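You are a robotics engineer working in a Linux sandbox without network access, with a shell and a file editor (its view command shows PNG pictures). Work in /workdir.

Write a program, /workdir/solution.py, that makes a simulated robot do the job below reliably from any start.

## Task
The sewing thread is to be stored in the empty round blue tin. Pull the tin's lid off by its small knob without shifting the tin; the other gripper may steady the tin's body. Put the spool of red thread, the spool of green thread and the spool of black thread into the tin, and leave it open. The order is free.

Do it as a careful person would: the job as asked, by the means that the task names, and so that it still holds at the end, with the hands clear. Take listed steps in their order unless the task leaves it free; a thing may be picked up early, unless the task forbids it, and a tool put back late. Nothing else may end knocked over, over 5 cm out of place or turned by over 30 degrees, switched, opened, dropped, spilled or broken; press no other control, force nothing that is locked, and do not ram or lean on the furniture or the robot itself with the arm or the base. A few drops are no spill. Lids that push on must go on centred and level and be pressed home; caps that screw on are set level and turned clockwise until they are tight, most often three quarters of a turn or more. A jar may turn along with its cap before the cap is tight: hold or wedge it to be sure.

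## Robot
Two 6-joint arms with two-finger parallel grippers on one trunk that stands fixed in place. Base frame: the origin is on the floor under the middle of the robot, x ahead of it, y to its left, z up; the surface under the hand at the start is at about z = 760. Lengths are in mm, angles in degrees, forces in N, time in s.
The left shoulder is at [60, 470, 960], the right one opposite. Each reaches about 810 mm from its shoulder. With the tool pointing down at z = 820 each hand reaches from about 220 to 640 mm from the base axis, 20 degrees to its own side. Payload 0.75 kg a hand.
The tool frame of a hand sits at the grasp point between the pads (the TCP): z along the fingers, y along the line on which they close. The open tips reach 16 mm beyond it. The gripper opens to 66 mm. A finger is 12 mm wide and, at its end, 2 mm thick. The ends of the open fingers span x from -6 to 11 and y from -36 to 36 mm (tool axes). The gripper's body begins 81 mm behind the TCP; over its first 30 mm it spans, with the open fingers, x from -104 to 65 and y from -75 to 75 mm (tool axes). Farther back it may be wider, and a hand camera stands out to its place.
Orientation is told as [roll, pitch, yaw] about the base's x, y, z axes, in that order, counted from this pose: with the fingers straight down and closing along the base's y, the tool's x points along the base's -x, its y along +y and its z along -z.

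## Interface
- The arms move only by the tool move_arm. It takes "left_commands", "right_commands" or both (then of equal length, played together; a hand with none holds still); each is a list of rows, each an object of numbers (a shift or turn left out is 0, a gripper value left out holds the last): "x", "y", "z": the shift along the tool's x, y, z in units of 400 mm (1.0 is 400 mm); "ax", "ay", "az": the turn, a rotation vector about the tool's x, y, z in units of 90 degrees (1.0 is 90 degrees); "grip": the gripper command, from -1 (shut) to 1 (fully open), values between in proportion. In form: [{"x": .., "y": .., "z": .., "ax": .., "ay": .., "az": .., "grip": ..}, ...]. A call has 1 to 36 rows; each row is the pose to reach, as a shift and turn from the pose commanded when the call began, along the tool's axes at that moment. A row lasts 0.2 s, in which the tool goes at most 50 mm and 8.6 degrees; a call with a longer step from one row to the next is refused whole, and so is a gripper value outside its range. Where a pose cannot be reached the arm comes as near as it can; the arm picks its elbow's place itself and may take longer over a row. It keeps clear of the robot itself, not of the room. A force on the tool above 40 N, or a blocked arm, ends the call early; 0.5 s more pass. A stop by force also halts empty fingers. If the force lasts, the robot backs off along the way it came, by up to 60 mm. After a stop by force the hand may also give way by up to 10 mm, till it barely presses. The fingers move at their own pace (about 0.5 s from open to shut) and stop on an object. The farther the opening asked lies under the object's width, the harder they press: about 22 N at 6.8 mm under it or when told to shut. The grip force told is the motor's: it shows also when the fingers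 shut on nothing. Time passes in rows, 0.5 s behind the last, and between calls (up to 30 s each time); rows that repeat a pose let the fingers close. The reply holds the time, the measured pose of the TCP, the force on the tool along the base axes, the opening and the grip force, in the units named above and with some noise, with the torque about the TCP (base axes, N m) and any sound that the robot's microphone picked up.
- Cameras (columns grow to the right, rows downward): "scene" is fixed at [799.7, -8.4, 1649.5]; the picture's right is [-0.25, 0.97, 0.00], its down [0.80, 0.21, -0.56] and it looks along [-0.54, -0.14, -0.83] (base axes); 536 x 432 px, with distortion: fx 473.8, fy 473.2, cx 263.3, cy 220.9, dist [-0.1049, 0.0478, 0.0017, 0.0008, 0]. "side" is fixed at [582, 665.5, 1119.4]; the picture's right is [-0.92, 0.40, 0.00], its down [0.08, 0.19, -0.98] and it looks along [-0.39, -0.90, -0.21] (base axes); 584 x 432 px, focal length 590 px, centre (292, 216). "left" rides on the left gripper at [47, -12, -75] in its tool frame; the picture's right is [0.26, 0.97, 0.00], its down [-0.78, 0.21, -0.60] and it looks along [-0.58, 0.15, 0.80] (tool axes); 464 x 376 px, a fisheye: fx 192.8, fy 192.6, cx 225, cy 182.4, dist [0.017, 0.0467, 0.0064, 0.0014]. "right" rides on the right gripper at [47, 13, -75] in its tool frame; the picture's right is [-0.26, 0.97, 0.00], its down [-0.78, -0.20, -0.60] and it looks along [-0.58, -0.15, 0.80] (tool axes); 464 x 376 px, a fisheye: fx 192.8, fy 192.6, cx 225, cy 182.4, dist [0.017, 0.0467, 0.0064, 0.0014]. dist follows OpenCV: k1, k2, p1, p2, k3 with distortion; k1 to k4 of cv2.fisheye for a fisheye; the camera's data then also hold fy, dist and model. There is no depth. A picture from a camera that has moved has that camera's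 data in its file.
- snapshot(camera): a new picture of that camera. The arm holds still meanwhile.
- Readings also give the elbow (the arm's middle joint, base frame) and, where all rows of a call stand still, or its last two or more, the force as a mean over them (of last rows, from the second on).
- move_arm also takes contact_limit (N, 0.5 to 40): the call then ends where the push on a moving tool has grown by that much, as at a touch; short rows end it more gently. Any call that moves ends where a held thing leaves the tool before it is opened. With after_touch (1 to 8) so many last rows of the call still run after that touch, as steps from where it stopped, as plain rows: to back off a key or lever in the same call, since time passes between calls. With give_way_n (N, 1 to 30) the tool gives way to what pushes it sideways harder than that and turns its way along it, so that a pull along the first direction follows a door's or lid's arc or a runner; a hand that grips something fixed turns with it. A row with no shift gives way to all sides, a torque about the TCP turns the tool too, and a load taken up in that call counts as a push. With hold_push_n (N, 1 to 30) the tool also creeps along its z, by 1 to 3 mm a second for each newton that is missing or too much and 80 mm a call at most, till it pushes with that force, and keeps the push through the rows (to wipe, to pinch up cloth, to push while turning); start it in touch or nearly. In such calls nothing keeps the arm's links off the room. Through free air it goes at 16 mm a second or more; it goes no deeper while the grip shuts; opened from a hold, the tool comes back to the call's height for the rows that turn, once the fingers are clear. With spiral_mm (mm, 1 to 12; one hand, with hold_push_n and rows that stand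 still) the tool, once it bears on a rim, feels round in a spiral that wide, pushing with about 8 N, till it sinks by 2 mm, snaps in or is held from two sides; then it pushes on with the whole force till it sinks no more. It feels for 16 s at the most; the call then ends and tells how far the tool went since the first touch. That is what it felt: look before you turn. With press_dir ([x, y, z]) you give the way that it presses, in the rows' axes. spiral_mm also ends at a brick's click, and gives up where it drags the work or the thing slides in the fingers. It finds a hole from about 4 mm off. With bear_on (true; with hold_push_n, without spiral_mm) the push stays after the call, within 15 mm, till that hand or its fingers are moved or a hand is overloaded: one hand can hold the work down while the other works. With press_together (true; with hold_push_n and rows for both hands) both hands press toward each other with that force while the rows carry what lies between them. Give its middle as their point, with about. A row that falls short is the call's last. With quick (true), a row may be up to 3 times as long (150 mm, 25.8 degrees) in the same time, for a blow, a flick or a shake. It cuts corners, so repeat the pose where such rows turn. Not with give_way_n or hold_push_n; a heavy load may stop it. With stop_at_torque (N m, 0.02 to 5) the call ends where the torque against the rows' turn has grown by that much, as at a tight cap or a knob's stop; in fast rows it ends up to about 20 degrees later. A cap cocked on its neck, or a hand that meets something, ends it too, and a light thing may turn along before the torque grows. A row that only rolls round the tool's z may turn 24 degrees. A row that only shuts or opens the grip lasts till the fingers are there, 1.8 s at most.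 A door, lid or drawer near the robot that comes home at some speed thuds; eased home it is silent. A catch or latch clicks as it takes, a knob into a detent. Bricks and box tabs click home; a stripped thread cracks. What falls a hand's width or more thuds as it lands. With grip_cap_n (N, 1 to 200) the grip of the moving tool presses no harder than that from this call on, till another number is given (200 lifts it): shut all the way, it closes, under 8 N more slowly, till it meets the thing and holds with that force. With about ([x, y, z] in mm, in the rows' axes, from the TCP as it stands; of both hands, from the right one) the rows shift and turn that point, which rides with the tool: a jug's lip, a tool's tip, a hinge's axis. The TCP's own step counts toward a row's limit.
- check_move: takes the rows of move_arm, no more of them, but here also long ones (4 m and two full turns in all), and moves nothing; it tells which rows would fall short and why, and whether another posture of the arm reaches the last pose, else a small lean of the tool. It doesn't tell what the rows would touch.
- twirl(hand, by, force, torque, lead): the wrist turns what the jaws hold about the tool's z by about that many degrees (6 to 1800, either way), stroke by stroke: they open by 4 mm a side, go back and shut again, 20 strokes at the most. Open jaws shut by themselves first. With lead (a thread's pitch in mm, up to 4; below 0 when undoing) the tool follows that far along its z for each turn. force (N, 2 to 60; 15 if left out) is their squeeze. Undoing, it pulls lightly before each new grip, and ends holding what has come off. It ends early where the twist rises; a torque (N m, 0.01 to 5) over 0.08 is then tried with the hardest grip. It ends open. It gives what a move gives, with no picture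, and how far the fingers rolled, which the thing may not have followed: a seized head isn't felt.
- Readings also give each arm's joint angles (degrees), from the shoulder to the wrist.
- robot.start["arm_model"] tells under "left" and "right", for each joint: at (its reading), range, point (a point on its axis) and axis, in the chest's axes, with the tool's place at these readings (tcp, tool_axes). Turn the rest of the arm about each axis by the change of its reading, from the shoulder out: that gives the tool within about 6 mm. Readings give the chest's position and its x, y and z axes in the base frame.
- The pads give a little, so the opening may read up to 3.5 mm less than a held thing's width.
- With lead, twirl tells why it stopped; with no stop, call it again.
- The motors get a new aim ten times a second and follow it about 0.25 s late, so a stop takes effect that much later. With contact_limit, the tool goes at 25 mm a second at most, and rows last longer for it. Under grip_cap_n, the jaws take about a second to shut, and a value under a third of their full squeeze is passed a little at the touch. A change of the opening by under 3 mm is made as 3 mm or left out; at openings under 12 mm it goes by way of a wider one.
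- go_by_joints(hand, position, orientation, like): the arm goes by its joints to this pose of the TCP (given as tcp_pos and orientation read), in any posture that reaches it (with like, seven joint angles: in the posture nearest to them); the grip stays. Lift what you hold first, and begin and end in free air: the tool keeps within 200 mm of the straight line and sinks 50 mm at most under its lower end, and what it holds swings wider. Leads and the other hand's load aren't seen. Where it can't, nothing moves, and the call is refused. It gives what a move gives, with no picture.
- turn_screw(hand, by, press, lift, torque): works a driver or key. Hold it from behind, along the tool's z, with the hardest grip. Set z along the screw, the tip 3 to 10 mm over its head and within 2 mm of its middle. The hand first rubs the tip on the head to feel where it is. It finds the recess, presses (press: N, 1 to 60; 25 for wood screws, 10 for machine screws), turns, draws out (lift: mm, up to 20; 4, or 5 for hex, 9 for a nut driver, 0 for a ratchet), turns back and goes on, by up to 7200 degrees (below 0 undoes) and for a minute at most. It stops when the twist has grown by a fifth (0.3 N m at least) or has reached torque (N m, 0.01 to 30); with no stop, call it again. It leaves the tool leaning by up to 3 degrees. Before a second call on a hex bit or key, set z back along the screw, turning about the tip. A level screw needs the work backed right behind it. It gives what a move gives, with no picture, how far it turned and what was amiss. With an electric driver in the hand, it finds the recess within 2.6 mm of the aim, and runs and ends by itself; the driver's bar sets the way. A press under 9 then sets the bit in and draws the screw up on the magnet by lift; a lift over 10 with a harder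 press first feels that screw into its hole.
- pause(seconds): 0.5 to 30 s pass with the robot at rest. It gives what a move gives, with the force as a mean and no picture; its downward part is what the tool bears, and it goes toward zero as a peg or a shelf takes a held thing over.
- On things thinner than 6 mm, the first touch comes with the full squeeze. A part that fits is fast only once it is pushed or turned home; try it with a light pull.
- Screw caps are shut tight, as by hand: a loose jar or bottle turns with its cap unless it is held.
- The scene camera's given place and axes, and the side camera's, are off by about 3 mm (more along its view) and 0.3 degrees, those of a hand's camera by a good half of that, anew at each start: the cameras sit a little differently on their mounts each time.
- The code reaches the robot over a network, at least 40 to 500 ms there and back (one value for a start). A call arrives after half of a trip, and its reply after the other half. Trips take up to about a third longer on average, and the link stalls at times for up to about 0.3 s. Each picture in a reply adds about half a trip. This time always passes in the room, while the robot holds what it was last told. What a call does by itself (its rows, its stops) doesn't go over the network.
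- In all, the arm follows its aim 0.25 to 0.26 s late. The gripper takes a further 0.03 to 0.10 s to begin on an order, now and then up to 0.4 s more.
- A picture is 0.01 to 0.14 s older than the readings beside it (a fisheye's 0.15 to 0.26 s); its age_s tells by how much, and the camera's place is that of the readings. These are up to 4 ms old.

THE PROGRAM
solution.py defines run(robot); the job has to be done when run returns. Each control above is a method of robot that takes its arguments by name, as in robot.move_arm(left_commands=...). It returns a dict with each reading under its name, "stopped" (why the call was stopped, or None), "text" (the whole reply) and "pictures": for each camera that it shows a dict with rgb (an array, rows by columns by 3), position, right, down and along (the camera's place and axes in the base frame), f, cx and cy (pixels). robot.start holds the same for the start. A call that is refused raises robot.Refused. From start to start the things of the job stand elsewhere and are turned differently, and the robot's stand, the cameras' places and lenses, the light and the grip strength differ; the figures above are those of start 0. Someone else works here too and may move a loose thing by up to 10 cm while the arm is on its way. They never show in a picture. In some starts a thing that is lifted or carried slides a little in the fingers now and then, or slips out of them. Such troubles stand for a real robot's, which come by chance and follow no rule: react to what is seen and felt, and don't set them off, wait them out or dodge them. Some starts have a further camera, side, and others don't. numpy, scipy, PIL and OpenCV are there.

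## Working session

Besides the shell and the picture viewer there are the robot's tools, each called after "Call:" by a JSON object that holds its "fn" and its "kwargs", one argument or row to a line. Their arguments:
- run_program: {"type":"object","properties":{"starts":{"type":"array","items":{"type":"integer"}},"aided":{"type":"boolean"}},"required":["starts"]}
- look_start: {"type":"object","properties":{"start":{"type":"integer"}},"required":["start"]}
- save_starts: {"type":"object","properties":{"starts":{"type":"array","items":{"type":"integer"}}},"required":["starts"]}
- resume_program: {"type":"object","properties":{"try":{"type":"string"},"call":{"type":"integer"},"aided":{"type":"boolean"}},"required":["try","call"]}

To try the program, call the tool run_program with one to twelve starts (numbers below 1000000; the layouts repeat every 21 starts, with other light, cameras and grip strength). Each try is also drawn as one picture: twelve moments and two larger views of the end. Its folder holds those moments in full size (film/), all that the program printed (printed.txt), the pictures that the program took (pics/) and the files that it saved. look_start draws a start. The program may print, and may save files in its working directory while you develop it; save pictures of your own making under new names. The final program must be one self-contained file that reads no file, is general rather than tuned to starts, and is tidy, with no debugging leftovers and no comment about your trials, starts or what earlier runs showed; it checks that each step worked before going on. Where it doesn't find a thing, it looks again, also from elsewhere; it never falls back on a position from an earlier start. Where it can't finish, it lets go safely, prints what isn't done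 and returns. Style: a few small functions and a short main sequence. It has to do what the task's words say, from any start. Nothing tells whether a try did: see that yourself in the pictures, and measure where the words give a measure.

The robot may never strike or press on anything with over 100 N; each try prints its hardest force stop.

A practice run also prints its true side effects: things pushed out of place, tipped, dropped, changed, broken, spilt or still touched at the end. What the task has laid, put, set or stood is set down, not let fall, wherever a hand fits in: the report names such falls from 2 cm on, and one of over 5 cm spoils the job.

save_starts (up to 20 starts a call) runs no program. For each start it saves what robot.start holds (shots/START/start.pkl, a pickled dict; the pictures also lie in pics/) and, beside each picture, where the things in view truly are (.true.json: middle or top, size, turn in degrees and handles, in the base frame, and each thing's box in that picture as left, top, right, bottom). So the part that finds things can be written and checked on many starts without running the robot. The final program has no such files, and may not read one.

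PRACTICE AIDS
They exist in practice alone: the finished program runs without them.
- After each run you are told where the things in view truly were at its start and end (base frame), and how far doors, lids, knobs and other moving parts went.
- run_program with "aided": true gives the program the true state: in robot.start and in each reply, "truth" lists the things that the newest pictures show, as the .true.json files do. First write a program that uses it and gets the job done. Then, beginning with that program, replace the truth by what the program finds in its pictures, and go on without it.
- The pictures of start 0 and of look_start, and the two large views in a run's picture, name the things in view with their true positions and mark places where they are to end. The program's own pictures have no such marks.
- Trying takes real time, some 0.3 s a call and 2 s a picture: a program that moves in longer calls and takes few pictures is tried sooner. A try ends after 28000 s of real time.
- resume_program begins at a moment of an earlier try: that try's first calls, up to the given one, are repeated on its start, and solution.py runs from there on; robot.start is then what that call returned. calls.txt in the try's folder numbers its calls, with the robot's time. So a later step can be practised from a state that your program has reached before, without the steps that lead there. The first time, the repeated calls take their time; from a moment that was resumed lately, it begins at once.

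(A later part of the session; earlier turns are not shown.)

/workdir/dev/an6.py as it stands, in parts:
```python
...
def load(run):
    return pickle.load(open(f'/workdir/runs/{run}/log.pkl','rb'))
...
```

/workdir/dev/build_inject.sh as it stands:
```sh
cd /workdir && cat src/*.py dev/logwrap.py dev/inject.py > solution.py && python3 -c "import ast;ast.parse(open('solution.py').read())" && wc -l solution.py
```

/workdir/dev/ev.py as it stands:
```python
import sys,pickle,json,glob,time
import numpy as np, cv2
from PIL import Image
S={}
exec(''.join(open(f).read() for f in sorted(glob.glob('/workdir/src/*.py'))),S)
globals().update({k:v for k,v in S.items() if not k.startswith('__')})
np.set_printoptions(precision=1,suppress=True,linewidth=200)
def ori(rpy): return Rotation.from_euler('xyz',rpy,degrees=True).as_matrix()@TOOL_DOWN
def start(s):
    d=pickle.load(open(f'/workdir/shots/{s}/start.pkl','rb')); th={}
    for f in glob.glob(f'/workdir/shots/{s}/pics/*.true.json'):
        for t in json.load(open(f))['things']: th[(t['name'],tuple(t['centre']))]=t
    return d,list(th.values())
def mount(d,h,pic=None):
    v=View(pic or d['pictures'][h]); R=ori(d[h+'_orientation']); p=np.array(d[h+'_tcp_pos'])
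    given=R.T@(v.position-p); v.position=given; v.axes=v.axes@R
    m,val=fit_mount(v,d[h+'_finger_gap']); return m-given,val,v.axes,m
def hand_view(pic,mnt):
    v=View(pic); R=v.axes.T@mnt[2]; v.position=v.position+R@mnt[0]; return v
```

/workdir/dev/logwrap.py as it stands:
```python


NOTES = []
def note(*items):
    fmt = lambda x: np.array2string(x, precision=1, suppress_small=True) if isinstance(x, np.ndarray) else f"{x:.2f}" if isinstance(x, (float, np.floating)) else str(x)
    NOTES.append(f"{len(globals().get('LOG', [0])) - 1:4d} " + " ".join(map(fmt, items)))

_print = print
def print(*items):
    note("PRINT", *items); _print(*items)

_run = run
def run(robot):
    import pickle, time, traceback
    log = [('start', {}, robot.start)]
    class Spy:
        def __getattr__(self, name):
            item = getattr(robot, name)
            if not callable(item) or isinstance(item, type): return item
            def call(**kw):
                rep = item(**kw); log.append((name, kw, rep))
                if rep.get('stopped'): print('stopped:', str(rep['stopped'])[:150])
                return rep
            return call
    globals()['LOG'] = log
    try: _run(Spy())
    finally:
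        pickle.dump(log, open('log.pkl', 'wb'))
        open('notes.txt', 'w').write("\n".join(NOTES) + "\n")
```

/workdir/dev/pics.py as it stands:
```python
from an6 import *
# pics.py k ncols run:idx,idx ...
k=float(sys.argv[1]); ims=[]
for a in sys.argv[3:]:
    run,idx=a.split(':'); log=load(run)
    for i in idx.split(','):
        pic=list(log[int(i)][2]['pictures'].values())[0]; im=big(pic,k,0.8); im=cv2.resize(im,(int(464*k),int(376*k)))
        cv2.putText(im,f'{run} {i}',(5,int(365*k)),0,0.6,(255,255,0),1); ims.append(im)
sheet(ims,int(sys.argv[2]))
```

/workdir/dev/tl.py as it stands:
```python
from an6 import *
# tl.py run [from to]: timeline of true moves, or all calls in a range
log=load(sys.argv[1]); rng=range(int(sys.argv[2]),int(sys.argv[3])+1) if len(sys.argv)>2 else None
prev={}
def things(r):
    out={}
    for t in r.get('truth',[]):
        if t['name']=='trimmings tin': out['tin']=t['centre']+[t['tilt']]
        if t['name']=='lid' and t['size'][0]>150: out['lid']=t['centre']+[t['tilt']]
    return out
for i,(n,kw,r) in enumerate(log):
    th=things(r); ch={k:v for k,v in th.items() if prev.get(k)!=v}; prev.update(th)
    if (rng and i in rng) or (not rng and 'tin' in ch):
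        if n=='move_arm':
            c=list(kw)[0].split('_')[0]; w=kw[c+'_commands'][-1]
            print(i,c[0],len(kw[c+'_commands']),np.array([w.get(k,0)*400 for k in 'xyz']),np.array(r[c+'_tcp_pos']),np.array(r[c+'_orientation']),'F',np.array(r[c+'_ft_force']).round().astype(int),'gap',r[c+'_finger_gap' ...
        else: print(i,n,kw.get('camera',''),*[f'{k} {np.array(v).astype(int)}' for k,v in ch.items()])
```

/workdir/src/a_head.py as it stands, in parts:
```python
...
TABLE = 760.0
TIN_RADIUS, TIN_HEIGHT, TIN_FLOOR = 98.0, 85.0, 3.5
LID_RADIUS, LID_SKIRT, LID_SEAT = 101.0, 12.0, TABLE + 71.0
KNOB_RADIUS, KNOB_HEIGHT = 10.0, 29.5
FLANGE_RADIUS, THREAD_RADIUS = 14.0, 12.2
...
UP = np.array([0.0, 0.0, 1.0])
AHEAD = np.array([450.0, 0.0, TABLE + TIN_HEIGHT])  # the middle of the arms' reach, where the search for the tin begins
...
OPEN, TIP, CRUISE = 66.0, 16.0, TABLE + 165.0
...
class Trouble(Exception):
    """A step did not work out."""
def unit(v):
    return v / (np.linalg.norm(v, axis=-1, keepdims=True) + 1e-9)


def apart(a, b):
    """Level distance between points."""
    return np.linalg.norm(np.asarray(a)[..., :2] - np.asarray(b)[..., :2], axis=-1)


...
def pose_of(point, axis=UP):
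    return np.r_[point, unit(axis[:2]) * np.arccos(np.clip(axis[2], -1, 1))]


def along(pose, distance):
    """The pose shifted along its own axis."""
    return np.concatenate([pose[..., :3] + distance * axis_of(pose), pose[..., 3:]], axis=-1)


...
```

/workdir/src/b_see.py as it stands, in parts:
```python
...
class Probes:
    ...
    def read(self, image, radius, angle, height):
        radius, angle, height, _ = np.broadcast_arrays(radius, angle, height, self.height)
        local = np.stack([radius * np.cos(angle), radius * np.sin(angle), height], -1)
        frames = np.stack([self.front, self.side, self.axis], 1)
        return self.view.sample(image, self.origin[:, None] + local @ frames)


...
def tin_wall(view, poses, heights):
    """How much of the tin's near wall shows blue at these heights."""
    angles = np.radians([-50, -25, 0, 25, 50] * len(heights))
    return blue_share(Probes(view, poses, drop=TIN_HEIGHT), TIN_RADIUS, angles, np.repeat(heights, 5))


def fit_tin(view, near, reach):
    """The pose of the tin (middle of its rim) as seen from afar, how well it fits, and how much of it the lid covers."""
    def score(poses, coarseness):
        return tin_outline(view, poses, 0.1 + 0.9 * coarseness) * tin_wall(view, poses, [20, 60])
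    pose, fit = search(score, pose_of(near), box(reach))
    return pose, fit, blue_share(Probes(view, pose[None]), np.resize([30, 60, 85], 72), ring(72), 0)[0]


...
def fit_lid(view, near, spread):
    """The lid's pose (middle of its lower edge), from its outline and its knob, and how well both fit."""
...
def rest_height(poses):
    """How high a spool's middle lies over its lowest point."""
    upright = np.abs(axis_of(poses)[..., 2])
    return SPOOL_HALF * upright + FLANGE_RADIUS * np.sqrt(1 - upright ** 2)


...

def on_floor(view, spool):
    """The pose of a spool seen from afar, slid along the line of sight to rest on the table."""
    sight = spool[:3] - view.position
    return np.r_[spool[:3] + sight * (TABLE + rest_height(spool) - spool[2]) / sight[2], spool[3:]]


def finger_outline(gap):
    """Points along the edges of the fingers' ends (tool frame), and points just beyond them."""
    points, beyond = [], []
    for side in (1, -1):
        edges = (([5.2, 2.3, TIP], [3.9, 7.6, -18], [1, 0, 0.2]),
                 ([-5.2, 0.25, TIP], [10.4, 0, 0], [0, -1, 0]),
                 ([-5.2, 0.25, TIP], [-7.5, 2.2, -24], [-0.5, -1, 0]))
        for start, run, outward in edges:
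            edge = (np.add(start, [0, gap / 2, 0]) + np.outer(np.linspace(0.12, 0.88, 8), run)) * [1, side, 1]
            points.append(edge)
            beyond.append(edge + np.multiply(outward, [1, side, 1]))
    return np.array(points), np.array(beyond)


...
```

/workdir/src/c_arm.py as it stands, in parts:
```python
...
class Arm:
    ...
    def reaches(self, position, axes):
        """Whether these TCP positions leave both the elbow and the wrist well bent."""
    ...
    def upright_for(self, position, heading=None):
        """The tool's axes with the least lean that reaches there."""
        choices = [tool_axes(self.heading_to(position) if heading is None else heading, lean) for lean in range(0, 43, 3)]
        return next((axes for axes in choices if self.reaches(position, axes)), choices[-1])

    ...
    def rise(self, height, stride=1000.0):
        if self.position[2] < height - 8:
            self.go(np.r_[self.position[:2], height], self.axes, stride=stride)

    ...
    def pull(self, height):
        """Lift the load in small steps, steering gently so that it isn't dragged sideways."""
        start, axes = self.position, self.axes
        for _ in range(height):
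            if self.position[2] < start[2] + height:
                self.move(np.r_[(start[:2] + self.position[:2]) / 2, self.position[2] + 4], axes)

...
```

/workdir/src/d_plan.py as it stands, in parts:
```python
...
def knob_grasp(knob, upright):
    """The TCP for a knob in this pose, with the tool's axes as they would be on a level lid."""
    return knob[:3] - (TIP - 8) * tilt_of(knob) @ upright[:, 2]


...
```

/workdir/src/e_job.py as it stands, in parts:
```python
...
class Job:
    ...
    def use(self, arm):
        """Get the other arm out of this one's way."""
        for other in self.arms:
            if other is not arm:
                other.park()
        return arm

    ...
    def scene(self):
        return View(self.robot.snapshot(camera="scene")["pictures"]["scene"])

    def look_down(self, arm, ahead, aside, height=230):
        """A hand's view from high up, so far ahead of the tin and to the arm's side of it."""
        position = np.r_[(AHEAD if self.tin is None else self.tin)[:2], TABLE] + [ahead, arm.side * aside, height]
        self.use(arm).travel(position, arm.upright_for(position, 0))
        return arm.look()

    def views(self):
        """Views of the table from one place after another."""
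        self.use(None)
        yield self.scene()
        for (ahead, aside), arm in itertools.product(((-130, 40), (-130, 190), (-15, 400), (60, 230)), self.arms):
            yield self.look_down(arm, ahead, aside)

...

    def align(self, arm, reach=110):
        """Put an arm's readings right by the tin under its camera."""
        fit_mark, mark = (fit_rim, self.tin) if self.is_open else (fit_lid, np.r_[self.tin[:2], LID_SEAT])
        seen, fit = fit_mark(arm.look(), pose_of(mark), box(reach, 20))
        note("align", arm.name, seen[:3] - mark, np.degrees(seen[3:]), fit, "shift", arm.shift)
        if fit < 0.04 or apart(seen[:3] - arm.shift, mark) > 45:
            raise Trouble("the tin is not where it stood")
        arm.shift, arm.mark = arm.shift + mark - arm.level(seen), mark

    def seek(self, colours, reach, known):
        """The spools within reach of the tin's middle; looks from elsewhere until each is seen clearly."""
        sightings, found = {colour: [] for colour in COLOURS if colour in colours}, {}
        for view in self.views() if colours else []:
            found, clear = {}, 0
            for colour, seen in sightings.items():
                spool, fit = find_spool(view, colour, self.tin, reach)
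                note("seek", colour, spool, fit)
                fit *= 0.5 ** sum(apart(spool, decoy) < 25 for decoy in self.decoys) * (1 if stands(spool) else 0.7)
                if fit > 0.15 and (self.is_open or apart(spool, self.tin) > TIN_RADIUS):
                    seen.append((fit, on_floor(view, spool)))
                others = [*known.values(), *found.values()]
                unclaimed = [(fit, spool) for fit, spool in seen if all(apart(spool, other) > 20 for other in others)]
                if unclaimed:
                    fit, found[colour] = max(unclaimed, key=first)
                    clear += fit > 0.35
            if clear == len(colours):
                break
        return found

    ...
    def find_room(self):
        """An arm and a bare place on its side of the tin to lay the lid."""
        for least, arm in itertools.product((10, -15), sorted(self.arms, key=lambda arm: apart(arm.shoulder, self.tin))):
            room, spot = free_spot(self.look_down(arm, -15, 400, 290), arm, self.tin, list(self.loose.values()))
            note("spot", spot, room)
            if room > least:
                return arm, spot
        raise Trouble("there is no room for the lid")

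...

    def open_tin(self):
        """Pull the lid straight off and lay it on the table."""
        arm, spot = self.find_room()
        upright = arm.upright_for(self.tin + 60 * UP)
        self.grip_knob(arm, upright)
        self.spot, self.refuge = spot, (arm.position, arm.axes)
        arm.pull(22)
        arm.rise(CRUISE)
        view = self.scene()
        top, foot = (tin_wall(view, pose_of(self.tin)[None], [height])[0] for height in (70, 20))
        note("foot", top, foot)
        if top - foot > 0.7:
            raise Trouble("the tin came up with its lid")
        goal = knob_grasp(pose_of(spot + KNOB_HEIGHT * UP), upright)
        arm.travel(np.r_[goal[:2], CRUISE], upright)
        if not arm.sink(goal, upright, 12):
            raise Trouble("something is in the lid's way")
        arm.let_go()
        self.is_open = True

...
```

```bash
cd /workdir; python3 - <<'E'
import re
p='src/b_see.py'; s=open(p).read()
old=s[s.index('def on_floor'):s.index('def finger_outline')]
new='''def on_floor(view, spool, tin):
    """The pose of a spool seen from afar, put on the table, and outside the tin if it isn't seen through the opening."""
    sight = spool[:3] - view.position
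    middle, at_rim = (spool[:3] + sight * (height - spool[2]) / sight[2] for height in (TABLE + rest_height(spool), tin[2]))
    if abs(apart(middle, tin) - TIN_RADIUS + 4) < 18 and apart(at_rim, tin) > TIN_RADIUS:
        middle[:2] = tin[:2] + (TIN_RADIUS + FLANGE_RADIUS) * unit(middle[:2] - tin[:2])
    return np.r_[middle, spool[3:]]


'''
s=s.replace(old,new); open(p,'w').write(s)

p='src/e_job.py'; s=open(p).read()
old=s[s.index('    def views(self)'):s.index('    def align(self')]
new='''    def nearest_first(self):
        return sorted(self.arms, key=lambda arm: apart(arm.shoulder, AHEAD if self.tin is None else self.tin))

    def views(self):
        """Views of the table from one place after another."""
        self.use(None)
        yield self.scene()
        for (ahead, aside), arm in itertools.product(((-130, 40), (-130, 190), (-15, 400), (60, 230)), self.nearest_first()):
            view = self.look_down(arm, ahead, aside)
            if aside < 100:  # this arm now hides other things from the scene camera than when it is parked
                yield self.scene()
            yield view

    def find_tin(self):
        """See where the tin stands; tells whether the lid covers it."""
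        for view in self.views():
            pose, fit, covered = fit_tin(view, *((AHEAD, 300) if self.tin is None else (self.tin, 110)))
            note("tin", pose, covered, fit)
            if fit > 0.1:
                if self.tin is None or apart(pose, self.tin) > (40 if view.fisheye else 20):
                    self.tin = pose[:3]
                return covered > 0.4
        raise Trouble("the tin is not to be seen")

    def find_lid(self, covered):
        """The lid's pose while it lies on the tin or leans on something, and None once it is out of the way."""
        for view in self.views() if self.spot is not None else []:
            lid, fit = fit_lid(view, pose_of((self.tin + self.spot) / 2), np.array([130, 300, 45, 0.6, 0.6]))
            note("stray", lid, fit)
            if fit > 0.085:
                return lid if lid[2] > TABLE + 18 else None
        return pose_of(np.r_[self.tin[:2], LID_SEAT]) if covered or self.spot is None else None

'''
s=s.replace(old,new)
s=s.replace("seen.append((fit, on_floor(view, spool)))","seen.append((fit, on_floor(view, spool, self.tin)))")
s=s.replace('''        for least, arm in itertools.product((10, -15), sorted(self.arms, key=lambda arm: apart(arm.shoulder, self.tin))):
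''','''        knob = along(self.lid, KNOB_HEIGHT)[:3]
        arms = [arm for arm in self.nearest_first() if arm.reaches(knob, arm.upright_for(self.tin + 60 * UP))]
        for least, arm in itertools.product((10, -15), arms):
''')
old=s[s.index('        arm.pull(22)'):s.index('        goal = knob_grasp(pose_of(spot')]
new='''        _, foot_before = self.wall_shows()
        arm.pull(22)
        arm.rise(CRUISE)
        top, foot = self.wall_shows()
        note("foot", foot_before, top, foot)
        if min(top, foot_before) - foot > 0.7:
            raise Trouble("the tin came up with its lid")
'''
s=s.replace(old,new)
s=s.replace('''    def open_tin(self):''','''    def wall_shows(self):
        """How much of the tin's wall the scene camera sees under the rim and at the foot."""
        view = self.scene()
        return [tin_wall(view, pose_of(self.tin)[None], [height])[0] for height in (70, 20)]

    def open_tin(self):''')
open(p,'w').write(s)
E
grep -n "on_floor" src/*.py dev/*.py | head; sed -n 95,130p src/e_job.py
```

```text
src/b_see.py:246:def on_floor(view, spool, tin):
src/e_job.py:89:                    seen.append((fit, on_floor(view, spool, self.tin)))
            if clear == len(colours):
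                break
        return found

    def survey(self):
        """See where the tin and its lid are, which spools are in the tin and where the others are."""
        covered = self.find_tin()
        if covered or not self.is_open:
            self.lid = self.find_lid(covered)
            self.is_open = self.lid is None
        for arm in self.arms if self.is_open or self.spot is None else []:
            if apart(arm.mark, self.tin) > 1:
                self.use(arm).travel(self.tin + 110 * UP - 40 * unit((self.tin - arm.shoulder) * [1, 1, 0]))
                self.align(arm)
        spools = dict(self.loose)
        for colour, spool in self.seek(self.stored, TIN_RADIUS - 10, spools).items():
            spools[colour] = self.stored[colour] if apart(spool, self.stored[colour]) < 20 else spool
        spools.update(self.seek(set(COLOURS) - set(spools), 420, spools))
        self.stored = {colour: spool for colour, spool in spools.items() if apart(spool, self.tin) < TIN_RADIUS}
        self.loose = {colour: spool for colour, spool in spools.items() if colour not in self.stored}

    def find_room(self):
        """An arm and a bare place on its side of the tin to lay the lid."""
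        knob = along(self.lid, KNOB_HEIGHT)[:3]
        arms = [arm for arm in self.nearest_first() if arm.reaches(knob, arm.upright_for(self.tin + 60 * UP))]
        for least, arm in itertools.product((10, -15), arms):
            room, spot = free_spot(self.look_down(arm, -15, 400, 290), arm, self.tin, list(self.loose.values()))
            note("spot", spot, room)
            if room > least:
                return arm, spot
        raise Trouble("there is no room for the lid")

    def grip_knob(self, arm, upright):
        """Close the fingers on the knob, centred so that they don't shove the tin."""
        lid = self.lid
        for spread in (box(110, 25), box(15, 15, 0.15)):
```

```bash
cd /workdir; sed -i 's/raise Trouble("there is no room for the lid")/raise Trouble("no hand can lay the lid aside")/' src/e_job.py; sh dev/build_inject.sh
```

```text
1010 solution.py
```

Call:
{"fn": "run_program", "kwargs": {
  "starts": [33,42,69,29,57,35,71,23],
  "aided": true
}}

```text
start 33: the program ran to its end; ended at 560 s after 371 calls; force stops 0; side effects: none; picture: runs/015_start33/film.png
truly, at the start (base frame, mm): trimmings tin middle [450.0, -100.0, 802.0], turned 90.0 degrees; thread spool middle [304.0, 151.0, 781.0], turned 106.0 degrees; thread spool middle [463.0, -291.0, 781.0], turned -144.0 degrees; thread spool middle [428.0, -231.0, 781.0], turned -135.0 degrees; lid middle [450.0, -100.0, 848.0], turned 90.0 degrees
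truly, at the end (base frame, mm): trimmings tin middle [450.0, -100.0, 802.0], turned 90.0 degrees; thread spool middle [503.0, -74.0, 785.0], turned 68.0 degrees; thread spool middle [439.0, -45.0, 785.0], turned -138.0 degrees; thread spool middle [483.0, -132.0, 785.0], turned 111.0 degrees; lid middle [426.0, -490.0, 777.0], turned 92.0 degrees; glue gun plug middle [430.0, 612.0, 774.0], turned 90.0 degrees; outlet switch middle [350.0, 612.0, 765.0], turned to 12.0 degrees (shut -12.0, open 12.0); bead bowl middle [650.0, -500.0, 783.0], turned 90.0 degrees; lid middle [765.0, -470.0, 844.0], turned 90.0 degrees; ornament stand middle [672.0, -680.0, 864.0], turned 90.0 degrees; bead jar middle [765.0, -470.0, 804.0], turned 90.0 degrees
truly, parts that move: outlet switch turns from -12 (shut) to 12 (open) degrees: 12 at the start, 12 to 12 on the way, 12 at the end
inject {'lid': ('side', 110), 'spool': ('up', 100)} {'lid': 0, 'spool': 1}
INJECTED lid [  -7. -136.   53.] 0.0
Trouble: the right hand lost its load
Trouble: the green spool is not where it was
INJECTED spool [ -1.   0. 119.] 0.0
Trouble: the right hand lost its load
The three spools are in the open tin.

start 42: the program ran to its end; ended at 503 s after 375 calls; force stops 0; side effects: none; picture: runs/015_start42/film.png
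truly, at the start (base frame, mm): trimmings tin middle [450.0, -100.0, 802.0], turned 90.0 degrees; thread spool middle [339.0, 92.0, 781.0], turned -31.0 degrees; thread spool middle [308.0, -123.0, 781.0], turned 179.0 degrees; thread spool middle [503.0, -361.0, 781.0], turned -118.0 degrees; lid middle [450.0, -100.0, 848.0], turned 90.0 degrees
truly, at the end (base frame, mm): trimmings tin middle [450.0, -100.0, 802.0], turned 90.0 degrees; thread spool middle [500.0, -63.0, 785.0], turned -51.0 degrees; thread spool middle [424.0, -120.0, 785.0], turned 179.0 degrees; thread spool middle [442.0, -75.0, 785.0], turned -92.0 degrees; lid middle [406.0, -541.0, 777.0], turned 91.0 degrees; glue gun plug middle [430.0, 612.0, 774.0], turned 90.0 degrees; outlet switch middle [350.0, 612.0, 765.0], turned to 12.0 degrees (shut -12.0, open 12.0); bead bowl middle [650.0, -500.0, 783.0], turned 90.0 degrees; lid middle [765.0, -470.0, 844.0], turned 90.0 degrees; ornament stand middle [672.0, -680.0, 864.0], turned 90.0 degrees; bead jar middle [765.0, -470.0, 804.0], turned 90.0 degrees
truly, parts that move: outlet switch turns from -12 (shut) to 12 (open) degrees: 12 at the start, 12 to 12 on the way, 12 at the end
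inject {'lid': ('side', 25), 'spool': ('up', 100)} {'lid': 0, 'spool': 0}
INJECTED lid [ -3. -27.  52.] 0.0
Trouble: the right hand lost its load
Trouble: the green spool is not where it was
INJECTED spool [ -9.  25. 116.] 0.0
Trouble: the right hand lost its load
The three spools are in the open tin.

start 69: the program ran to its end; ended at 481 s after 352 calls; force stops 0; side effects: none; picture: runs/015_start69/film.png
truly, at the start (base frame, mm): trimmings tin middle [450.0, -100.0, 802.0], turned 90.0 degrees; thread spool middle [459.0, 93.0, 781.0], turned 179.0 degrees; thread spool middle [309.0, -191.0, 781.0], turned -45.0 degrees; thread spool middle [490.0, -378.0, 781.0], turned 33.0 degrees; lid middle [450.0, -100.0, 848.0], turned 90.0 degrees
truly, at the end (base frame, mm): trimmings tin middle [452.0, -100.0, 802.0], turned 90.0 degrees; thread spool middle [468.0, -37.0, 785.0], turned -134.0 degrees; thread spool middle [474.0, -109.0, 785.0], turned -95.0 degrees; thread spool middle [430.0, -130.0, 785.0], turned 62.0 degrees; lid middle [441.0, -604.0, 777.0], turned 92.0 degrees; glue gun plug middle [430.0, 612.0, 774.0], turned 90.0 degrees; outlet switch middle [350.0, 612.0, 765.0], turned to 12.0 degrees (shut -12.0, open 12.0); bead bowl middle [650.0, -500.0, 783.0], turned 90.0 degrees; lid middle [765.0, -470.0, 844.0], turned 90.0 degrees; ornament stand middle [672.0, -680.0, 864.0], turned 90.0 degrees; bead jar middle [765.0, -470.0, 804.0], turned 90.0 degrees
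truly, parts that move: outlet switch turns from -12 (shut) to 12 (open) degrees: 12 at the start, 12 to 12 on the way, 12 at the end
inject {'lid': ('side', 80), 'spool': ('up', 100)} {'lid': 0, 'spool': 0}
INJECTED lid [ -4. -83.  49.] 0.0
Trouble: the right hand lost its load
INJECTED spool [ -0.  -1. 120.] 0.0
Trouble: the right hand lost its load
The three spools are in the open tin.

start 29: the program ran to its end; ended at 672 s after 496 calls; force stops 0; side effects: none; picture: runs/015_start29/film.png
truly, at the start (base frame, mm): trimmings tin middle [550.0, 0.0, 802.0], turned 90.0 degrees; thread spool middle [519.0, 210.0, 781.0], turned 9.0 degrees; thread spool middle [470.0, -192.0, 781.0], turned -5.0 degrees; thread spool middle [516.0, -138.0, 781.0], turned 138.0 degrees; lid middle [550.0, 0.0, 848.0], turned 90.0 degrees
truly, at the end (base frame, mm): trimmings tin middle [550.0, 0.0, 802.0], turned 90.0 degrees; thread spool middle [559.0, -26.0, 785.0], turned 38.0 degrees; thread spool middle [515.0, -234.0, 774.0], turned -71.0 degrees; thread spool middle [598.0, -21.0, 785.0], turned 81.0 degrees; lid middle [543.0, 422.0, 777.0], turned 91.0 degrees; outlet switch middle [450.0, 712.0, 765.0], turned to 12.0 degrees (shut -12.0, open 12.0); glue gun plug middle [530.0, 712.0, 774.0], turned 90.0 degrees; bead bowl middle [750.0, -400.0, 783.0], turned 90.0 degrees
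truly, parts that move: outlet switch turns from -12 (shut) to 12 (open) degrees: 12 at the start, 12 to 12 on the way, 12 at the end
inject {'lid': ('side', 25), 'spool': ('up', 40)} {'lid': 0, 'spool': 0}
INJECTED lid [-2. 27. 52.] 0.0
Trouble: the left hand lost its load
INJECTED spool [ 1. -0. 53.] 0.0
Trouble: the right hand lost its load
Trouble: the green spool was missed
Trouble: the green spool was missed
Trouble: the tin is not where it stood
Trouble: the green spool was missed
Trouble: the green spool was missed
Trouble: the green spool was missed
Trouble: the green spool was missed
Not done: store the green spool

start 57: the program ran to its end; ended at 591 s after 358 calls; force stops 0; side effects: none; picture: runs/015_start57/film.png
truly, at the start (base frame, mm): trimmings tin middle [450.0, -100.0, 802.0], turned 90.0 degrees; thread spool middle [488.0, 78.0, 781.0], turned 152.0 degrees; thread spool middle [402.0, -324.0, 781.0], turned -174.0 degrees; thread spool middle [464.0, -376.0, 781.0], turned -143.0 degrees; lid middle [450.0, -100.0, 848.0], turned 90.0 degrees
truly, at the end (base frame, mm): trimmings tin middle [451.0, -100.0, 802.0], turned 90.0 degrees; thread spool middle [438.0, -83.0, 785.0], turned 138.0 degrees; thread spool middle [470.0, -144.0, 778.0], turned -165.0 degrees; thread spool middle [491.0, -60.0, 785.0], turned -113.0 degrees; lid middle [405.0, -581.0, 777.0], turned 91.0 degrees; glue gun plug middle [430.0, 612.0, 774.0], turned 90.0 degrees; outlet switch middle [350.0, 612.0, 765.0], turned to 12.0 degrees (shut -12.0, open 12.0); bead bowl middle [650.0, -500.0, 783.0], turned 90.0 degrees; lid middle [765.0, -470.0, 844.0], turned 90.0 degrees; ornament stand middle [672.0, -680.0, 864.0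], turned 90.0 degrees; bead jar middle [765.0, -470.0, 804.0], turned 90.0 degrees
truly, parts that move: outlet switch turns from -12 (shut) to 12 (open) degrees: 12 at the start, 12 to 12 on the way, 12 at the end
inject {'lid': ('side', 200), 'spool': ('up', 100)} {'lid': 0, 'spool': 0}
INJECTED lid [ -18. -219.   50.] 0.0
Trouble: the right hand lost its load
INJECTED spool [  8.  26. 118.] 0.0
Trouble: the right hand lost its load
The three spools are in the open tin.

start 35: the program ran to its end; ended at 346 s after 276 calls; force stops 0; side effects: red thread was dropped, not set down; thread spool was let fall 10 cm into its place; picture: runs/015_start35/film.png
truly, at the start (base frame, mm): trimmings tin middle [450.0, -100.0, 802.0], turned 90.0 degrees; thread spool middle [476.0, 57.0, 781.0], turned 49.0 degrees; thread spool middle [372.0, -312.0, 781.0], turned 127.0 degrees; thread spool middle [515.0, -288.0, 781.0], turned -88.0 degrees; lid middle [450.0, -100.0, 848.0], turned 90.0 degrees; bead bowl middle [650.0, -500.0, 783.0], turned 90.0 degrees
truly, at the end (base frame, mm): trimmings tin middle [450.0, -101.0, 802.0], turned 90.0 degrees; thread spool middle [470.0, -80.0, 785.0], turned 72.0 degrees; thread spool middle [429.0, -122.0, 785.0], turned 146.0 degrees; thread spool middle [446.0, -56.0, 785.0], turned 40.0 degrees; lid middle [451.0, -497.0, 777.0], turned 88.0 degrees; glue gun plug middle [430.0, 612.0, 774.0], turned 90.0 degrees; outlet switch middle [350.0, 612.0, 765.0], turned to 12.0 degrees (shut -12.0, open 12.0); bead bowl middle [650.0, -500.0, 783.0], turned 90.0 degrees; lid middle [765.0, -470.0, 844.0], turned 90.0 degrees; ornament stand middle [672.0, -680.0, 864.0], turned 90.0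 degrees
truly, parts that move: outlet switch turns from -12 (shut) to 12 (open) degrees: 12 at the start, 12 to 12 on the way, 12 at the end
inject {'lid': ('side', 60), 'spool': ('side', 110)} {'lid': 0, 'spool': 2}
INJECTED lid [ -0. -83.  47.] 0.0
Trouble: the right hand lost its load
INJECTED spool [ -10. -131.   96.] 0.0
Trouble: the left hand lost its load
The three spools are in the open tin.

start 71: the program ran to its end; ended at 106 s after 97 calls; force stops 0; side effects: none; picture: runs/015_start71/film.png
truly, at the start (base frame, mm): trimmings tin middle [550.0, 0.0, 802.0], turned 90.0 degrees; thread spool middle [519.0, 210.0, 781.0], turned 9.0 degrees; thread spool middle [470.0, -192.0, 781.0], turned -5.0 degrees; thread spool middle [516.0, -138.0, 781.0], turned 138.0 degrees; lid middle [550.0, 0.0, 848.0], turned 90.0 degrees
truly, at the end (base frame, mm): trimmings tin middle [549.0, 0.0, 802.0], turned 90.0 degrees; thread spool middle [521.0, 212.0, 784.0], turned 9.0 degrees; thread spool middle [470.0, -192.0, 781.0], turned -5.0 degrees; thread spool middle [516.0, -138.0, 781.0], turned 138.0 degrees; lid middle [557.0, 230.0, 799.0], turned 90.0 degrees; outlet switch middle [450.0, 712.0, 765.0], turned to 12.0 degrees (shut -12.0, open 12.0); glue gun plug middle [530.0, 712.0, 774.0], turned 90.0 degrees
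truly, parts that move: outlet switch turns from -12 (shut) to 12 (open) degrees: 12 at the start, 12 to 12 on the way, 12 at the end
inject {'lid': ('side', 200), 'spool': ('side', 30)} {'lid': 0, 'spool': 0}
INJECTED lid [ -5. 227.  52.] 0.0
Trouble: the left hand lost its load
Trouble: no hand can lay the lid aside
Trouble: no hand can lay the lid aside
Trouble: no hand can lay the lid aside
Trouble: no hand can lay the lid aside
Trouble: no hand can lay the lid aside
Trouble: no hand can lay the lid aside
Trouble: no hand can lay the lid aside
Trouble: no hand can lay the lid aside
Trouble: no hand can lay the lid aside
Trouble: no hand can lay the lid aside
Trouble: no hand can lay the lid aside
Not done: open the tin, store the red spool, store the green spool, store the black spool

start 23: the program ran to its end; ended at 796 s after 594 calls; force stops 0; side effects: tin was pushed out of place; picture: runs/015_start23/film.png
truly, at the start (base frame, mm): trimmings tin middle [500.0, 50.0, 802.0], turned 90.0 degrees; thread spool middle [432.0, 191.0, 781.0], turned 53.0 degrees; thread spool middle [364.0, -143.0, 781.0], turned -67.0 degrees; thread spool middle [459.0, -193.0, 781.0], turned -138.0 degrees; lid middle [500.0, 50.0, 848.0], turned 90.0 degrees
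truly, at the end (base frame, mm): trimmings tin middle [524.0, 3.0, 802.0], turned 88.0 degrees; thread spool middle [498.0, 170.0, 781.0], turned 46.0 degrees; thread spool middle [559.0, -2.0, 785.0], turned -19.0 degrees; thread spool middle [516.0, 33.0, 785.0], turned -94.0 degrees; lid middle [499.0, 406.0, 777.0], turned 83.0 degrees; outlet switch middle [400.0, 762.0, 765.0], turned to 12.0 degrees (shut -12.0, open 12.0); glue gun plug middle [480.0, 762.0, 774.0], turned 90.0 degrees; bead bowl middle [700.0, -350.0, 783.0], turned 90.0 degrees; ornament stand middle [722.0, -530.0, 864.0], turned 90.0 degrees
truly, parts that move: outlet switch turns from -12 (shut) to 12 (open) degrees: 12 at the start, 12 to 12 on the way, 12 at the end
inject {'lid': ('side', 60), 'spool': ('side', 30)} {'lid': 0, 'spool': 2}
INJECTED lid [-3. 79. 53.] 0.0
Trouble: the left hand lost its load
Trouble: the knob was missed
Trouble: the knob was missed
Trouble: the knob was missed
Trouble: the knob was missed
Trouble: the knob was missed
Trouble: the knob was missed
Trouble: the knob was missed
Trouble: the knob was missed
Not done: store the red spool
```

```bash
cd /workdir; sed -n '/INJECTED spool/,$p' runs/015_start29/notes.txt | head -60; echo; head -40 runs/015_start71/notes.txt | grep -v knob; echo; sed -n '/INJECTED lid/,$p' runs/015_start23/notes.txt | head -60
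```

```text
 135 PRINT INJECTED spool [ 1. -0. 53.] 0.00
 136 PRINT Trouble: the right hand lost its load
 143 tin [543.1   0.1 845.    0.    0. ] 0.00 0.25
 144 seek green [ 508.9 -234.   774.4   -1.5   -0.5] 0.73
 144 plan black right 3.05
 144 grasp 1.01 36.00
 147 spool black [-3.1 12.1 -2.1  0.  -0. ] 0.84
 147 grasp 1.21 39.00
 151 spool black [-1.8 -1.6  0.9  0.   0. ] 0.86
 157 spool black [-0.8  0.3  2.1  0.   0. ] 0.79
 157 miss [18.2  0.7 22.7]
 161 spool black [ 1.6  0.3  0.2 -0.  -0. ] 0.69
 161 miss [-1.7 -1.6 -0.7]
 164 spool black [-0.9 -0.2 -0.7  0.   0. ] 0.70
 164 miss [-0.2  0.6  0.4]
 170 held [-1.4  0.7 -0.3  0.  -0.1] [ 3.3 -1.7] 0.69
 170 place [ 49.5 -27.5 -59.1] 3.07
 172 align right [1.4 8.9 3.3] [-0.6  0.4] 0.14 shift [-10.3   2.5   1.6]
 172 held [-0.7  0.1  1.1  0.  -0. ] [ 1.5 -4.3] 0.83
 177 align right [-0.7 -2.4 -0.6] [ 0.3 -1.2] 0.09 shift [-10.9  -6.9  -2.4]
 177 held [-0.1  0.1 -0.2  0.  -0. ] [ 0.3 -2.5] 0.58
 188 sunk [ 0.7 -1.4 -0.8] 2.60
 198 tin [543.3   0.2 845.    0.    0. ] 0.00 0.25
 199 seek black [591.8 -18.8 781.3  -0.   -0. ] 0.97
 199 plan red left -0.01
 199 grasp -1.21 39.00
 202 spool red [-6.8  2.8 -5.3  0.   0. ] 0.83
 202 grasp -0.90 39.00
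 205 spool red [-2.7  0.8 -0.4  0.   0. ] 0.79
 211 spool red [ 2.1 -2.4  0.8 -0.  -0. ] 0.80
 211 miss [16.6  0.5 26.1]
 215 spool red [-0.4 -0.3  0.2 -0.   0. ] 0.70
 215 miss [ 0.1 -0.3 -0.2]
 221 held [-0.1 -0.3  0.1  0.   0. ] [0.7 0.6] 0.62
 221 place [ 11.  -27.5 -59.7] 2.78
 223 align left [-1.4  2.4 -0.3] [0.4 0.6] 0.13 shift [-9.3  8.8 -1.8]
 223 held [ 0.   0.8 -0.3 -0.   0. ] [0.3 0.6] 0.86
 228 align left [-1.8  0.7 -0. ] [-0.   0.1] 0.08 shift [-8.3  5.5 -1.7]
 228 held [-0.2 -0.   2.2  0.2  0.1] [10.1 -6.3] 0.65
 236 sunk [-1.8 -1.8  5.1] 2.50
 245 tin [543.3   0.2 845.    0.    0. ] 0.00 0.25
 246 seek red [552.6 -23.6 781.9  -0.   -0. ] 1.01
 246 seek black [591.8 -18.6 781.   -0.   -0. ] 0.97
 246 plan green right -6.93
 246 grasp -6.93 36.00
 249 spool green [-11.9  -6.8  -3.8   0.    0.1] 0.52
 249 grasp -6.74 36.00
 253 spool green [ 4.4 -1.1  0.  -0.   0. ] 0.55
 259 spool green [ 3.7  3.4  3.8 -0.1  0.2] 0.44
 259 miss [14.1 -4.7 22.7]
 262 spool green [-3.   1.1  0.   0.1 -0.2] 0.44
 262 miss [-1.3  2.4  0.8]
 265 spool green [ 3.4 -0.2  0.5 -0.   0.1] 0.42
 265 miss [-0.5 -2.4 -0.9]
 268 spool green [-3.9  4.6 -1.7  0.1 -0.2] 0.42
 268 miss [-2.3  2.2  4.9]
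 268 PRINT Trouble: the green spool was missed
 271 tin [543.3   0.2 845.    0.    0. ] 0.00 0.25
 272 seek red [552.6 -23.3 781.4  -0.   -0. ] 1.01
 272 seek black [591.5 -18.6 781.2   0.   -0. ] 0.97

   3 tin [552.4   1.4 845.    0.    0. ] 1.00 0.18
   5 align left [ 4.8 -9.8 -0.7] [-2.3 -1.1] 0.13 shift [0. 0. 0.]
   8 align right [ 2.2  4.3 -2.7] [ 1.5 -0.8] 0.13 shift [0. 0. 0.]
  10 seek red [521.5 212.1 781.    0.   -0. ] 0.75
  10 seek green [ 473.3 -191.7  780.9    0.     0. ] 0.70
  10 seek black [ 519.3 -137.2  780.9    0.    -0. ] 0.80
  12 spot [540.4 425.4 760. ] 27.00
  14 lid [-2.9 -2.4  0.5] [0.  0.4] 0.13
  15 lid [-4.   4.2  2.9] [0.4 0.2] 0.14
  67 foot 1.00 1.00 1.00
  67 PRINT INJECTED lid [ -5. 227.  52.] 0.00
  68 PRINT Trouble: the left hand lost its load
  72 tin [553.8   1.7 845.    0.    0. ] 0.00 0.19
  73 stray [557.  231.2 782.2   0.2   0. ] 0.15
  73 PRINT Trouble: no hand can lay the lid aside
  74 tin [553.7   1.7 845.    0.    0. ] 0.00 0.19
  75 stray [560.7 230.1 787.    0.2   0. ] 0.15
  75 PRINT Trouble: no hand can lay the lid aside
  76 tin [553.8   1.7 845.    0.    0. ] 0.00 0.19
  77 stray [561.1 229.7 787.5   0.2   0.1] 0.15
  77 PRINT Trouble: no hand can lay the lid aside
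  78 tin [553.7   1.7 845.    0.    0. ] 0.00 0.19
  79 stray [560.6 229.8 787.2   0.2   0.1] 0.15
  79 PRINT Trouble: no hand can lay the lid aside
  80 tin [553.8   1.7 845.    0.    0. ] 0.00 0.19
  81 stray [561.  229.6 787.5   0.2   0.1] 0.15
  81 PRINT Trouble: no hand can lay the lid aside
  82 tin [553.8   1.7 845.    0.    0. ] 0.00 0.19
  83 stray [560.9 229.5 787.5   0.2   0.1] 0.15
  83 PRINT Trouble: no hand can lay the lid aside
  84 tin [553.8   1.7 845.    0.    0. ] 0.00 0.19
  85 stray [559.7 230.2 785.6   0.2   0.1] 0.15
  85 PRINT Trouble: no hand can lay the lid aside
  86 tin [553.8   1.7 845.    0.    0. ] 0.00 0.19

  38 PRINT INJECTED lid [-3. 79. 53.] 0.00
  39 PRINT Trouble: the left hand lost its load
  43 tin [504.1  52.  845.    0.    0. ] 0.29 0.20
  44 stray [513.7  73.5 838.3   0.2   0.1] 0.07
  47 stray [513.9  70.3 835.1   0.2   0.1] 0.07
  47 stray [509.8 185.9 803.6  -0.    0.5] 0.12
  49 spot [488.2 447.4 760. ] 27.00
  52 lid [-24.1 160.  -15.6] [ 6.  29.7] 0.06
  56 lid [-26.7 165.4 -10. ] [ 9.6 31.2] 0.07
  60 knob [12.9  2.4 14.7] 0.03
  69 knob [ 8.2 -4.2 -2.9] 0.02
  73 knob [ 0.5  1.4 -1.3] 0.03
  77 knob [ 1.9 -0.9 -0.7] 0.02
  85 knob [-0.4  0.9  0. ] 0.03
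  88 knob [-0.7  0.2  1. ] 0.03
  91 knob [ 0.6  0.8 -0.7] 0.03
  91 PRINT Trouble: the knob was missed
  94 tin [504.1  52.  845.    0.    0. ] 0.29 0.20
  95 stray [519.4  74.5 836.7   0.2   0.1] 0.06
  98 stray [519.1  71.8 834.1   0.2   0.1] 0.06
  98 stray [510.2 186.2 804.7  -0.    0.5] 0.13
 100 spot [488.2 447.4 760. ] 27.00
 103 lid [-20.5 159.1 -14.7] [ 7.6 30.3] 0.06
 107 lid [-26.  163.3 -12.2] [ 7.3 32.6] 0.07
 112 knob [11.3  1.8 16.3] 0.04
 115 knob [ 7.9 -1.4 -4.2] 0.02
 118 knob [ 2.   0.9 -2. ] 0.03
 123 knob [ 1.1  0.5 -0.7] 0.03
 126 knob [ 0.2 -0.3  0.3] 0.03
 127 knob [ 0.4 -0.2  0.2] 0.04
 128 knob [ 0.3 -0.3  0.3] 0.04
 128 PRINT Trouble: the knob was missed
 131 tin [504.1  52.  845.    0.    0. ] 0.29 0.18
 132 stray [518.8  77.  838.8   0.2   0.1] 0.06
 135 stray [515.2  74.6 838.4   0.2   0.1] 0.07
 135 stray [509.9 186.8 803.5  -0.    0.5] 0.12
 137 spot [488.2 447.4 760. ] 27.00
 140 lid [-24.6 159.4 -14.5] [ 5.6 29.5] 0.06
 144 lid [-28.9 164.7  -9.2] [ 8.7 31.3] 0.06
 148 knob [12.5  0.7 17.9] 0.04
 156 knob [ 8.8 -1.  -3.9] 0.02
 159 knob [ 2.8  0.4 -2.4] 0.02
 165 knob [-0.   3.2 -2.2] 0.03
 167 knob [-0.2  0.7 -0.4] 0.02
 171 knob [-0.8 -0.3  0.1] 0.03
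 173 knob [-0.3 -0.   0.3] 0.03
 173 PRINT Trouble: the knob was missed
 176 tin [504.1  51.9 845.    0.    0. ] 0.29 0.20
 177 stray [514.2  69.8 834.7   0.2   0.1] 0.07
 180 stray [514.2  75.2 839.3   0.2   0.1] 0.07
 180 stray [511.4 184.6 803.8  -0.    0.5] 0.12
 182 spot [488.2 447.4 760. ] 27.00
 185 lid [-23.5 160.5 -13.2] [ 6.2 30.5] 0.05
 189 lid [-27.3 165.9 -10.1] [ 9.9 31.3] 0.07
 193 knob [11.1  3.8 16.4] 0.03
 199 knob [ 7.6 -3.8 -1.7] 0.02
 202 knob [ 0.9  2.3 -2. ] 0.03
 204 knob [ 0.6  0.6 -1.4] 0.03
 208 knob [ 1.1  0.4 -0.2] 0.03
 210 knob [-1.1 -0.5  0.7] 0.03
```

```bash
cd /workdir/dev; python3 pics.py 1.0 4 015_start29:253,259,262,268 015_start23:47,56,60,91; python3 - <<'E'
from an6 import *
for run,idx in (('015_start29',[253,259,262,265,268]),('015_start23',[43,56,60,69,73,91,94])):
    log=load(run)
    for i in idx:
        print(run,i,[(t['name'][:6],t['centre'],t['tilt'],t.get('handles')) for t in log[i][2]['truth'] if t['name'] in('thread spool','lid','trimmings tin') and t['centre'][0]<640])
E
python3 tl.py 015_start29 253 270
```

```text
015_start29 253 [('trimmi', [550.0, 0.0, 802.0], 0, None), ('thread', [559.0, -26.0, 785.0], 0, None), ('thread', [514.0, -234.0, 774.0], 90, None), ('thread', [598.0, -21.0, 785.0], 0, None), ('lid', [543.0, 422.0, 777.0], 0, [[543.0, 422.0, 789.0]])]
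015_start29 259 [('trimmi', [550.0, 0.0, 802.0], 0, None), ('thread', [559.0, -26.0, 785.0], 0, None), ('thread', [514.0, -234.0, 774.0], 90, None), ('thread', [598.0, -21.0, 785.0], 0, None), ('lid', [543.0, 422.0, 777.0], 0, [[543.0, 422.0, 789.0]])]
015_start29 262 [('trimmi', [550.0, 0.0, 802.0], 0, None), ('thread', [559.0, -26.0, 785.0], 0, None), ('thread', [514.0, -234.0, 774.0], 90, None), ('thread', [598.0, -21.0, 785.0], 0, None), ('lid', [543.0, 422.0, 777.0], 0, [[543.0, 422.0, 789.0]])]
015_start29 265 [('trimmi', [550.0, 0.0, 802.0], 0, None), ('thread', [559.0, -26.0, 785.0], 0, None), ('thread', [514.0, -234.0, 774.0], 90, None), ('thread', [598.0, -21.0, 785.0], 0, None), ('lid', [543.0, 422.0, 777.0], 0, [[543.0, 422.0, 789.0]])]
015_start29 268 [('trimmi', [550.0, 0.0, 802.0], 0, None), ('thread', [559.0, -26.0, 785.0], 0, None), ('thread', [514.0, -234.0, 774.0], 90, None), ('thread', [598.0, -21.0, 785.0], 0, None), ('lid', [543.0, 422.0, 777.0], 0, [[543.0, 422.0, 789.0]])]
015_start23 43 [('trimmi', [500.0, 51.0, 802.0], 0, None), ('thread', [432.0, 194.0, 781.0], 0, None), ('thread', [364.0, -143.0, 781.0], 0, None), ('thread', [459.0, -193.0, 781.0], 0, None), ('lid', [494.0, 200.0, 823.0], 28, [[494.0, 206.0, 834.0]])]
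015_start23 56 [('trimmi', [500.0, 51.0, 802.0], 0, None), ('thread', [432.0, 194.0, 781.0], 0, None), ('thread', [364.0, -143.0, 781.0], 0, None), ('thread', [459.0, -193.0, 781.0], 0, None), ('lid', [494.0, 200.0, 823.0], 28, [[494.0, 206.0, 834.0]])]
015_start23 60 [('trimmi', [500.0, 51.0, 802.0], 0, None), ('thread', [432.0, 194.0, 781.0], 0, None), ('thread', [364.0, -143.0, 781.0], 0, None), ('thread', [459.0, -193.0, 781.0], 0, None), ('lid', [494.0, 200.0, 823.0], 28, [[494.0, 206.0, 834.0]])]
015_start23 69 [('trimmi', [500.0, 51.0, 802.0], 0, None), ('thread', [432.0, 194.0, 781.0], 0, None), ('thread', [364.0, -143.0, 781.0], 0, None), ('thread', [459.0, -193.0, 781.0], 0, None), ('lid', [494.0, 200.0, 823.0], 28, [[494.0, 206.0, 834.0]])]
015_start23 73 [('trimmi', [500.0, 51.0, 802.0], 0, None), ('thread', [491.0, 192.0, 781.0], 0, None), ('thread', [364.0, -143.0, 781.0], 0, None), ('thread', [459.0, -193.0, 781.0], 0, None), ('lid', [494.0, 200.0, 823.0], 28, [[494.0, 206.0, 834.0]])]
015_start23 91 [('trimmi', [500.0, 51.0, 802.0], 0, None), ('thread', [491.0, 192.0, 781.0], 0, None), ('thread', [364.0, -143.0, 781.0], 0, None), ('thread', [459.0, -193.0, 781.0], 0, None), ('lid', [494.0, 200.0, 823.0], 28, [[494.0, 206.0, 834.0]])]
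015_start23 94 [('trimmi', [500.0, 51.0, 802.0], 0, None), ('thread', [491.0, 192.0, 781.0], 0, None), ('thread', [364.0, -143.0, 781.0], 0, None), ('thread', [459.0, -193.0, 781.0], 0, None), ('lid', [494.0, 200.0, 823.0], 28, [[494.0, 206.0, 834.0]])]
253 snapshot right
254 r 3 [-10.   -3.7  70.5] [ 512.  -240.6  863.8] [  0.5 -37.2 106.4] F [ 3 -1  5] gap 65.6 
255 r 3 [11.8 -0.9  9.9] [ 512.2 -241.8  847.2] [  1.6 -37.4 105.5] F [-7 -2  4] gap 65.6 
256 r 3 [ 9.9 -1.1 11.3] [ 513.8 -243.1  832.2] [  0.8 -37.4 106.5] F [-3  1  5] gap 65.6 
257 r 3 [ 7.5  0.5 13.2] [ 514.5 -243.9  818.1] [  0.4 -37.  106.4] F [5 0 5] gap 65.6 
258 r 3 [3.5 0.8 7.5] [ 513.  -242.4  808.5] [  1.1 -37.3 105.8] F [-3 -2  4] gap 65.6 
259 snapshot right
260 r 3 [ 6.3 -7.7 11.3] [ 516.  -238.5  793.7] [  0.7 -37.5 106.2] F [-17  -5   6] gap 65.6 
261 r 3 [ 9.  -1.   8.1] [ 516.7 -238.8  781.8] [  0.8 -37.5 106.5] F [-16  -4   6] gap 65.6 
262 snapshot right
263 r 3 [-12.   -0.7 -11.3] [ 515.4 -238.9  779.8] [  0.6 -37.2 106.5] F [21  5 -8] gap 65.6 
264 r 3 [-2.2  1.1 -0.9] [ 515.  -238.8  781.3] [  0.3 -37.2 106.5] F [20  4 -9] gap 65.6 
265 snapshot right
266 r 3 [10.3  1.9 11.3] [ 516.8 -237.   785.2] [  0.8 -37.6 106.2] F [-19  -4   5] gap 65.6 
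267 r 3 [ 3.  -0.6  1.5] [ 516.9 -237.6  783.3] [  0.9 -37.5 106.3] F [-11  -2   5] gap 65.6 
268 snapshot right
269 r 6 [ -98.     0.3 -128.3] [ 515.2 -239.   923.4] [  1.3 -37.3 105.9] F [ -2   1 -10] gap 65.6 
270 r 21 [  82.   185.7 -192.1] [ 390.2 -463.7 1032. ] [1.4 0.4 0.3] F [ 1  0 -9] gap 65.6 
```

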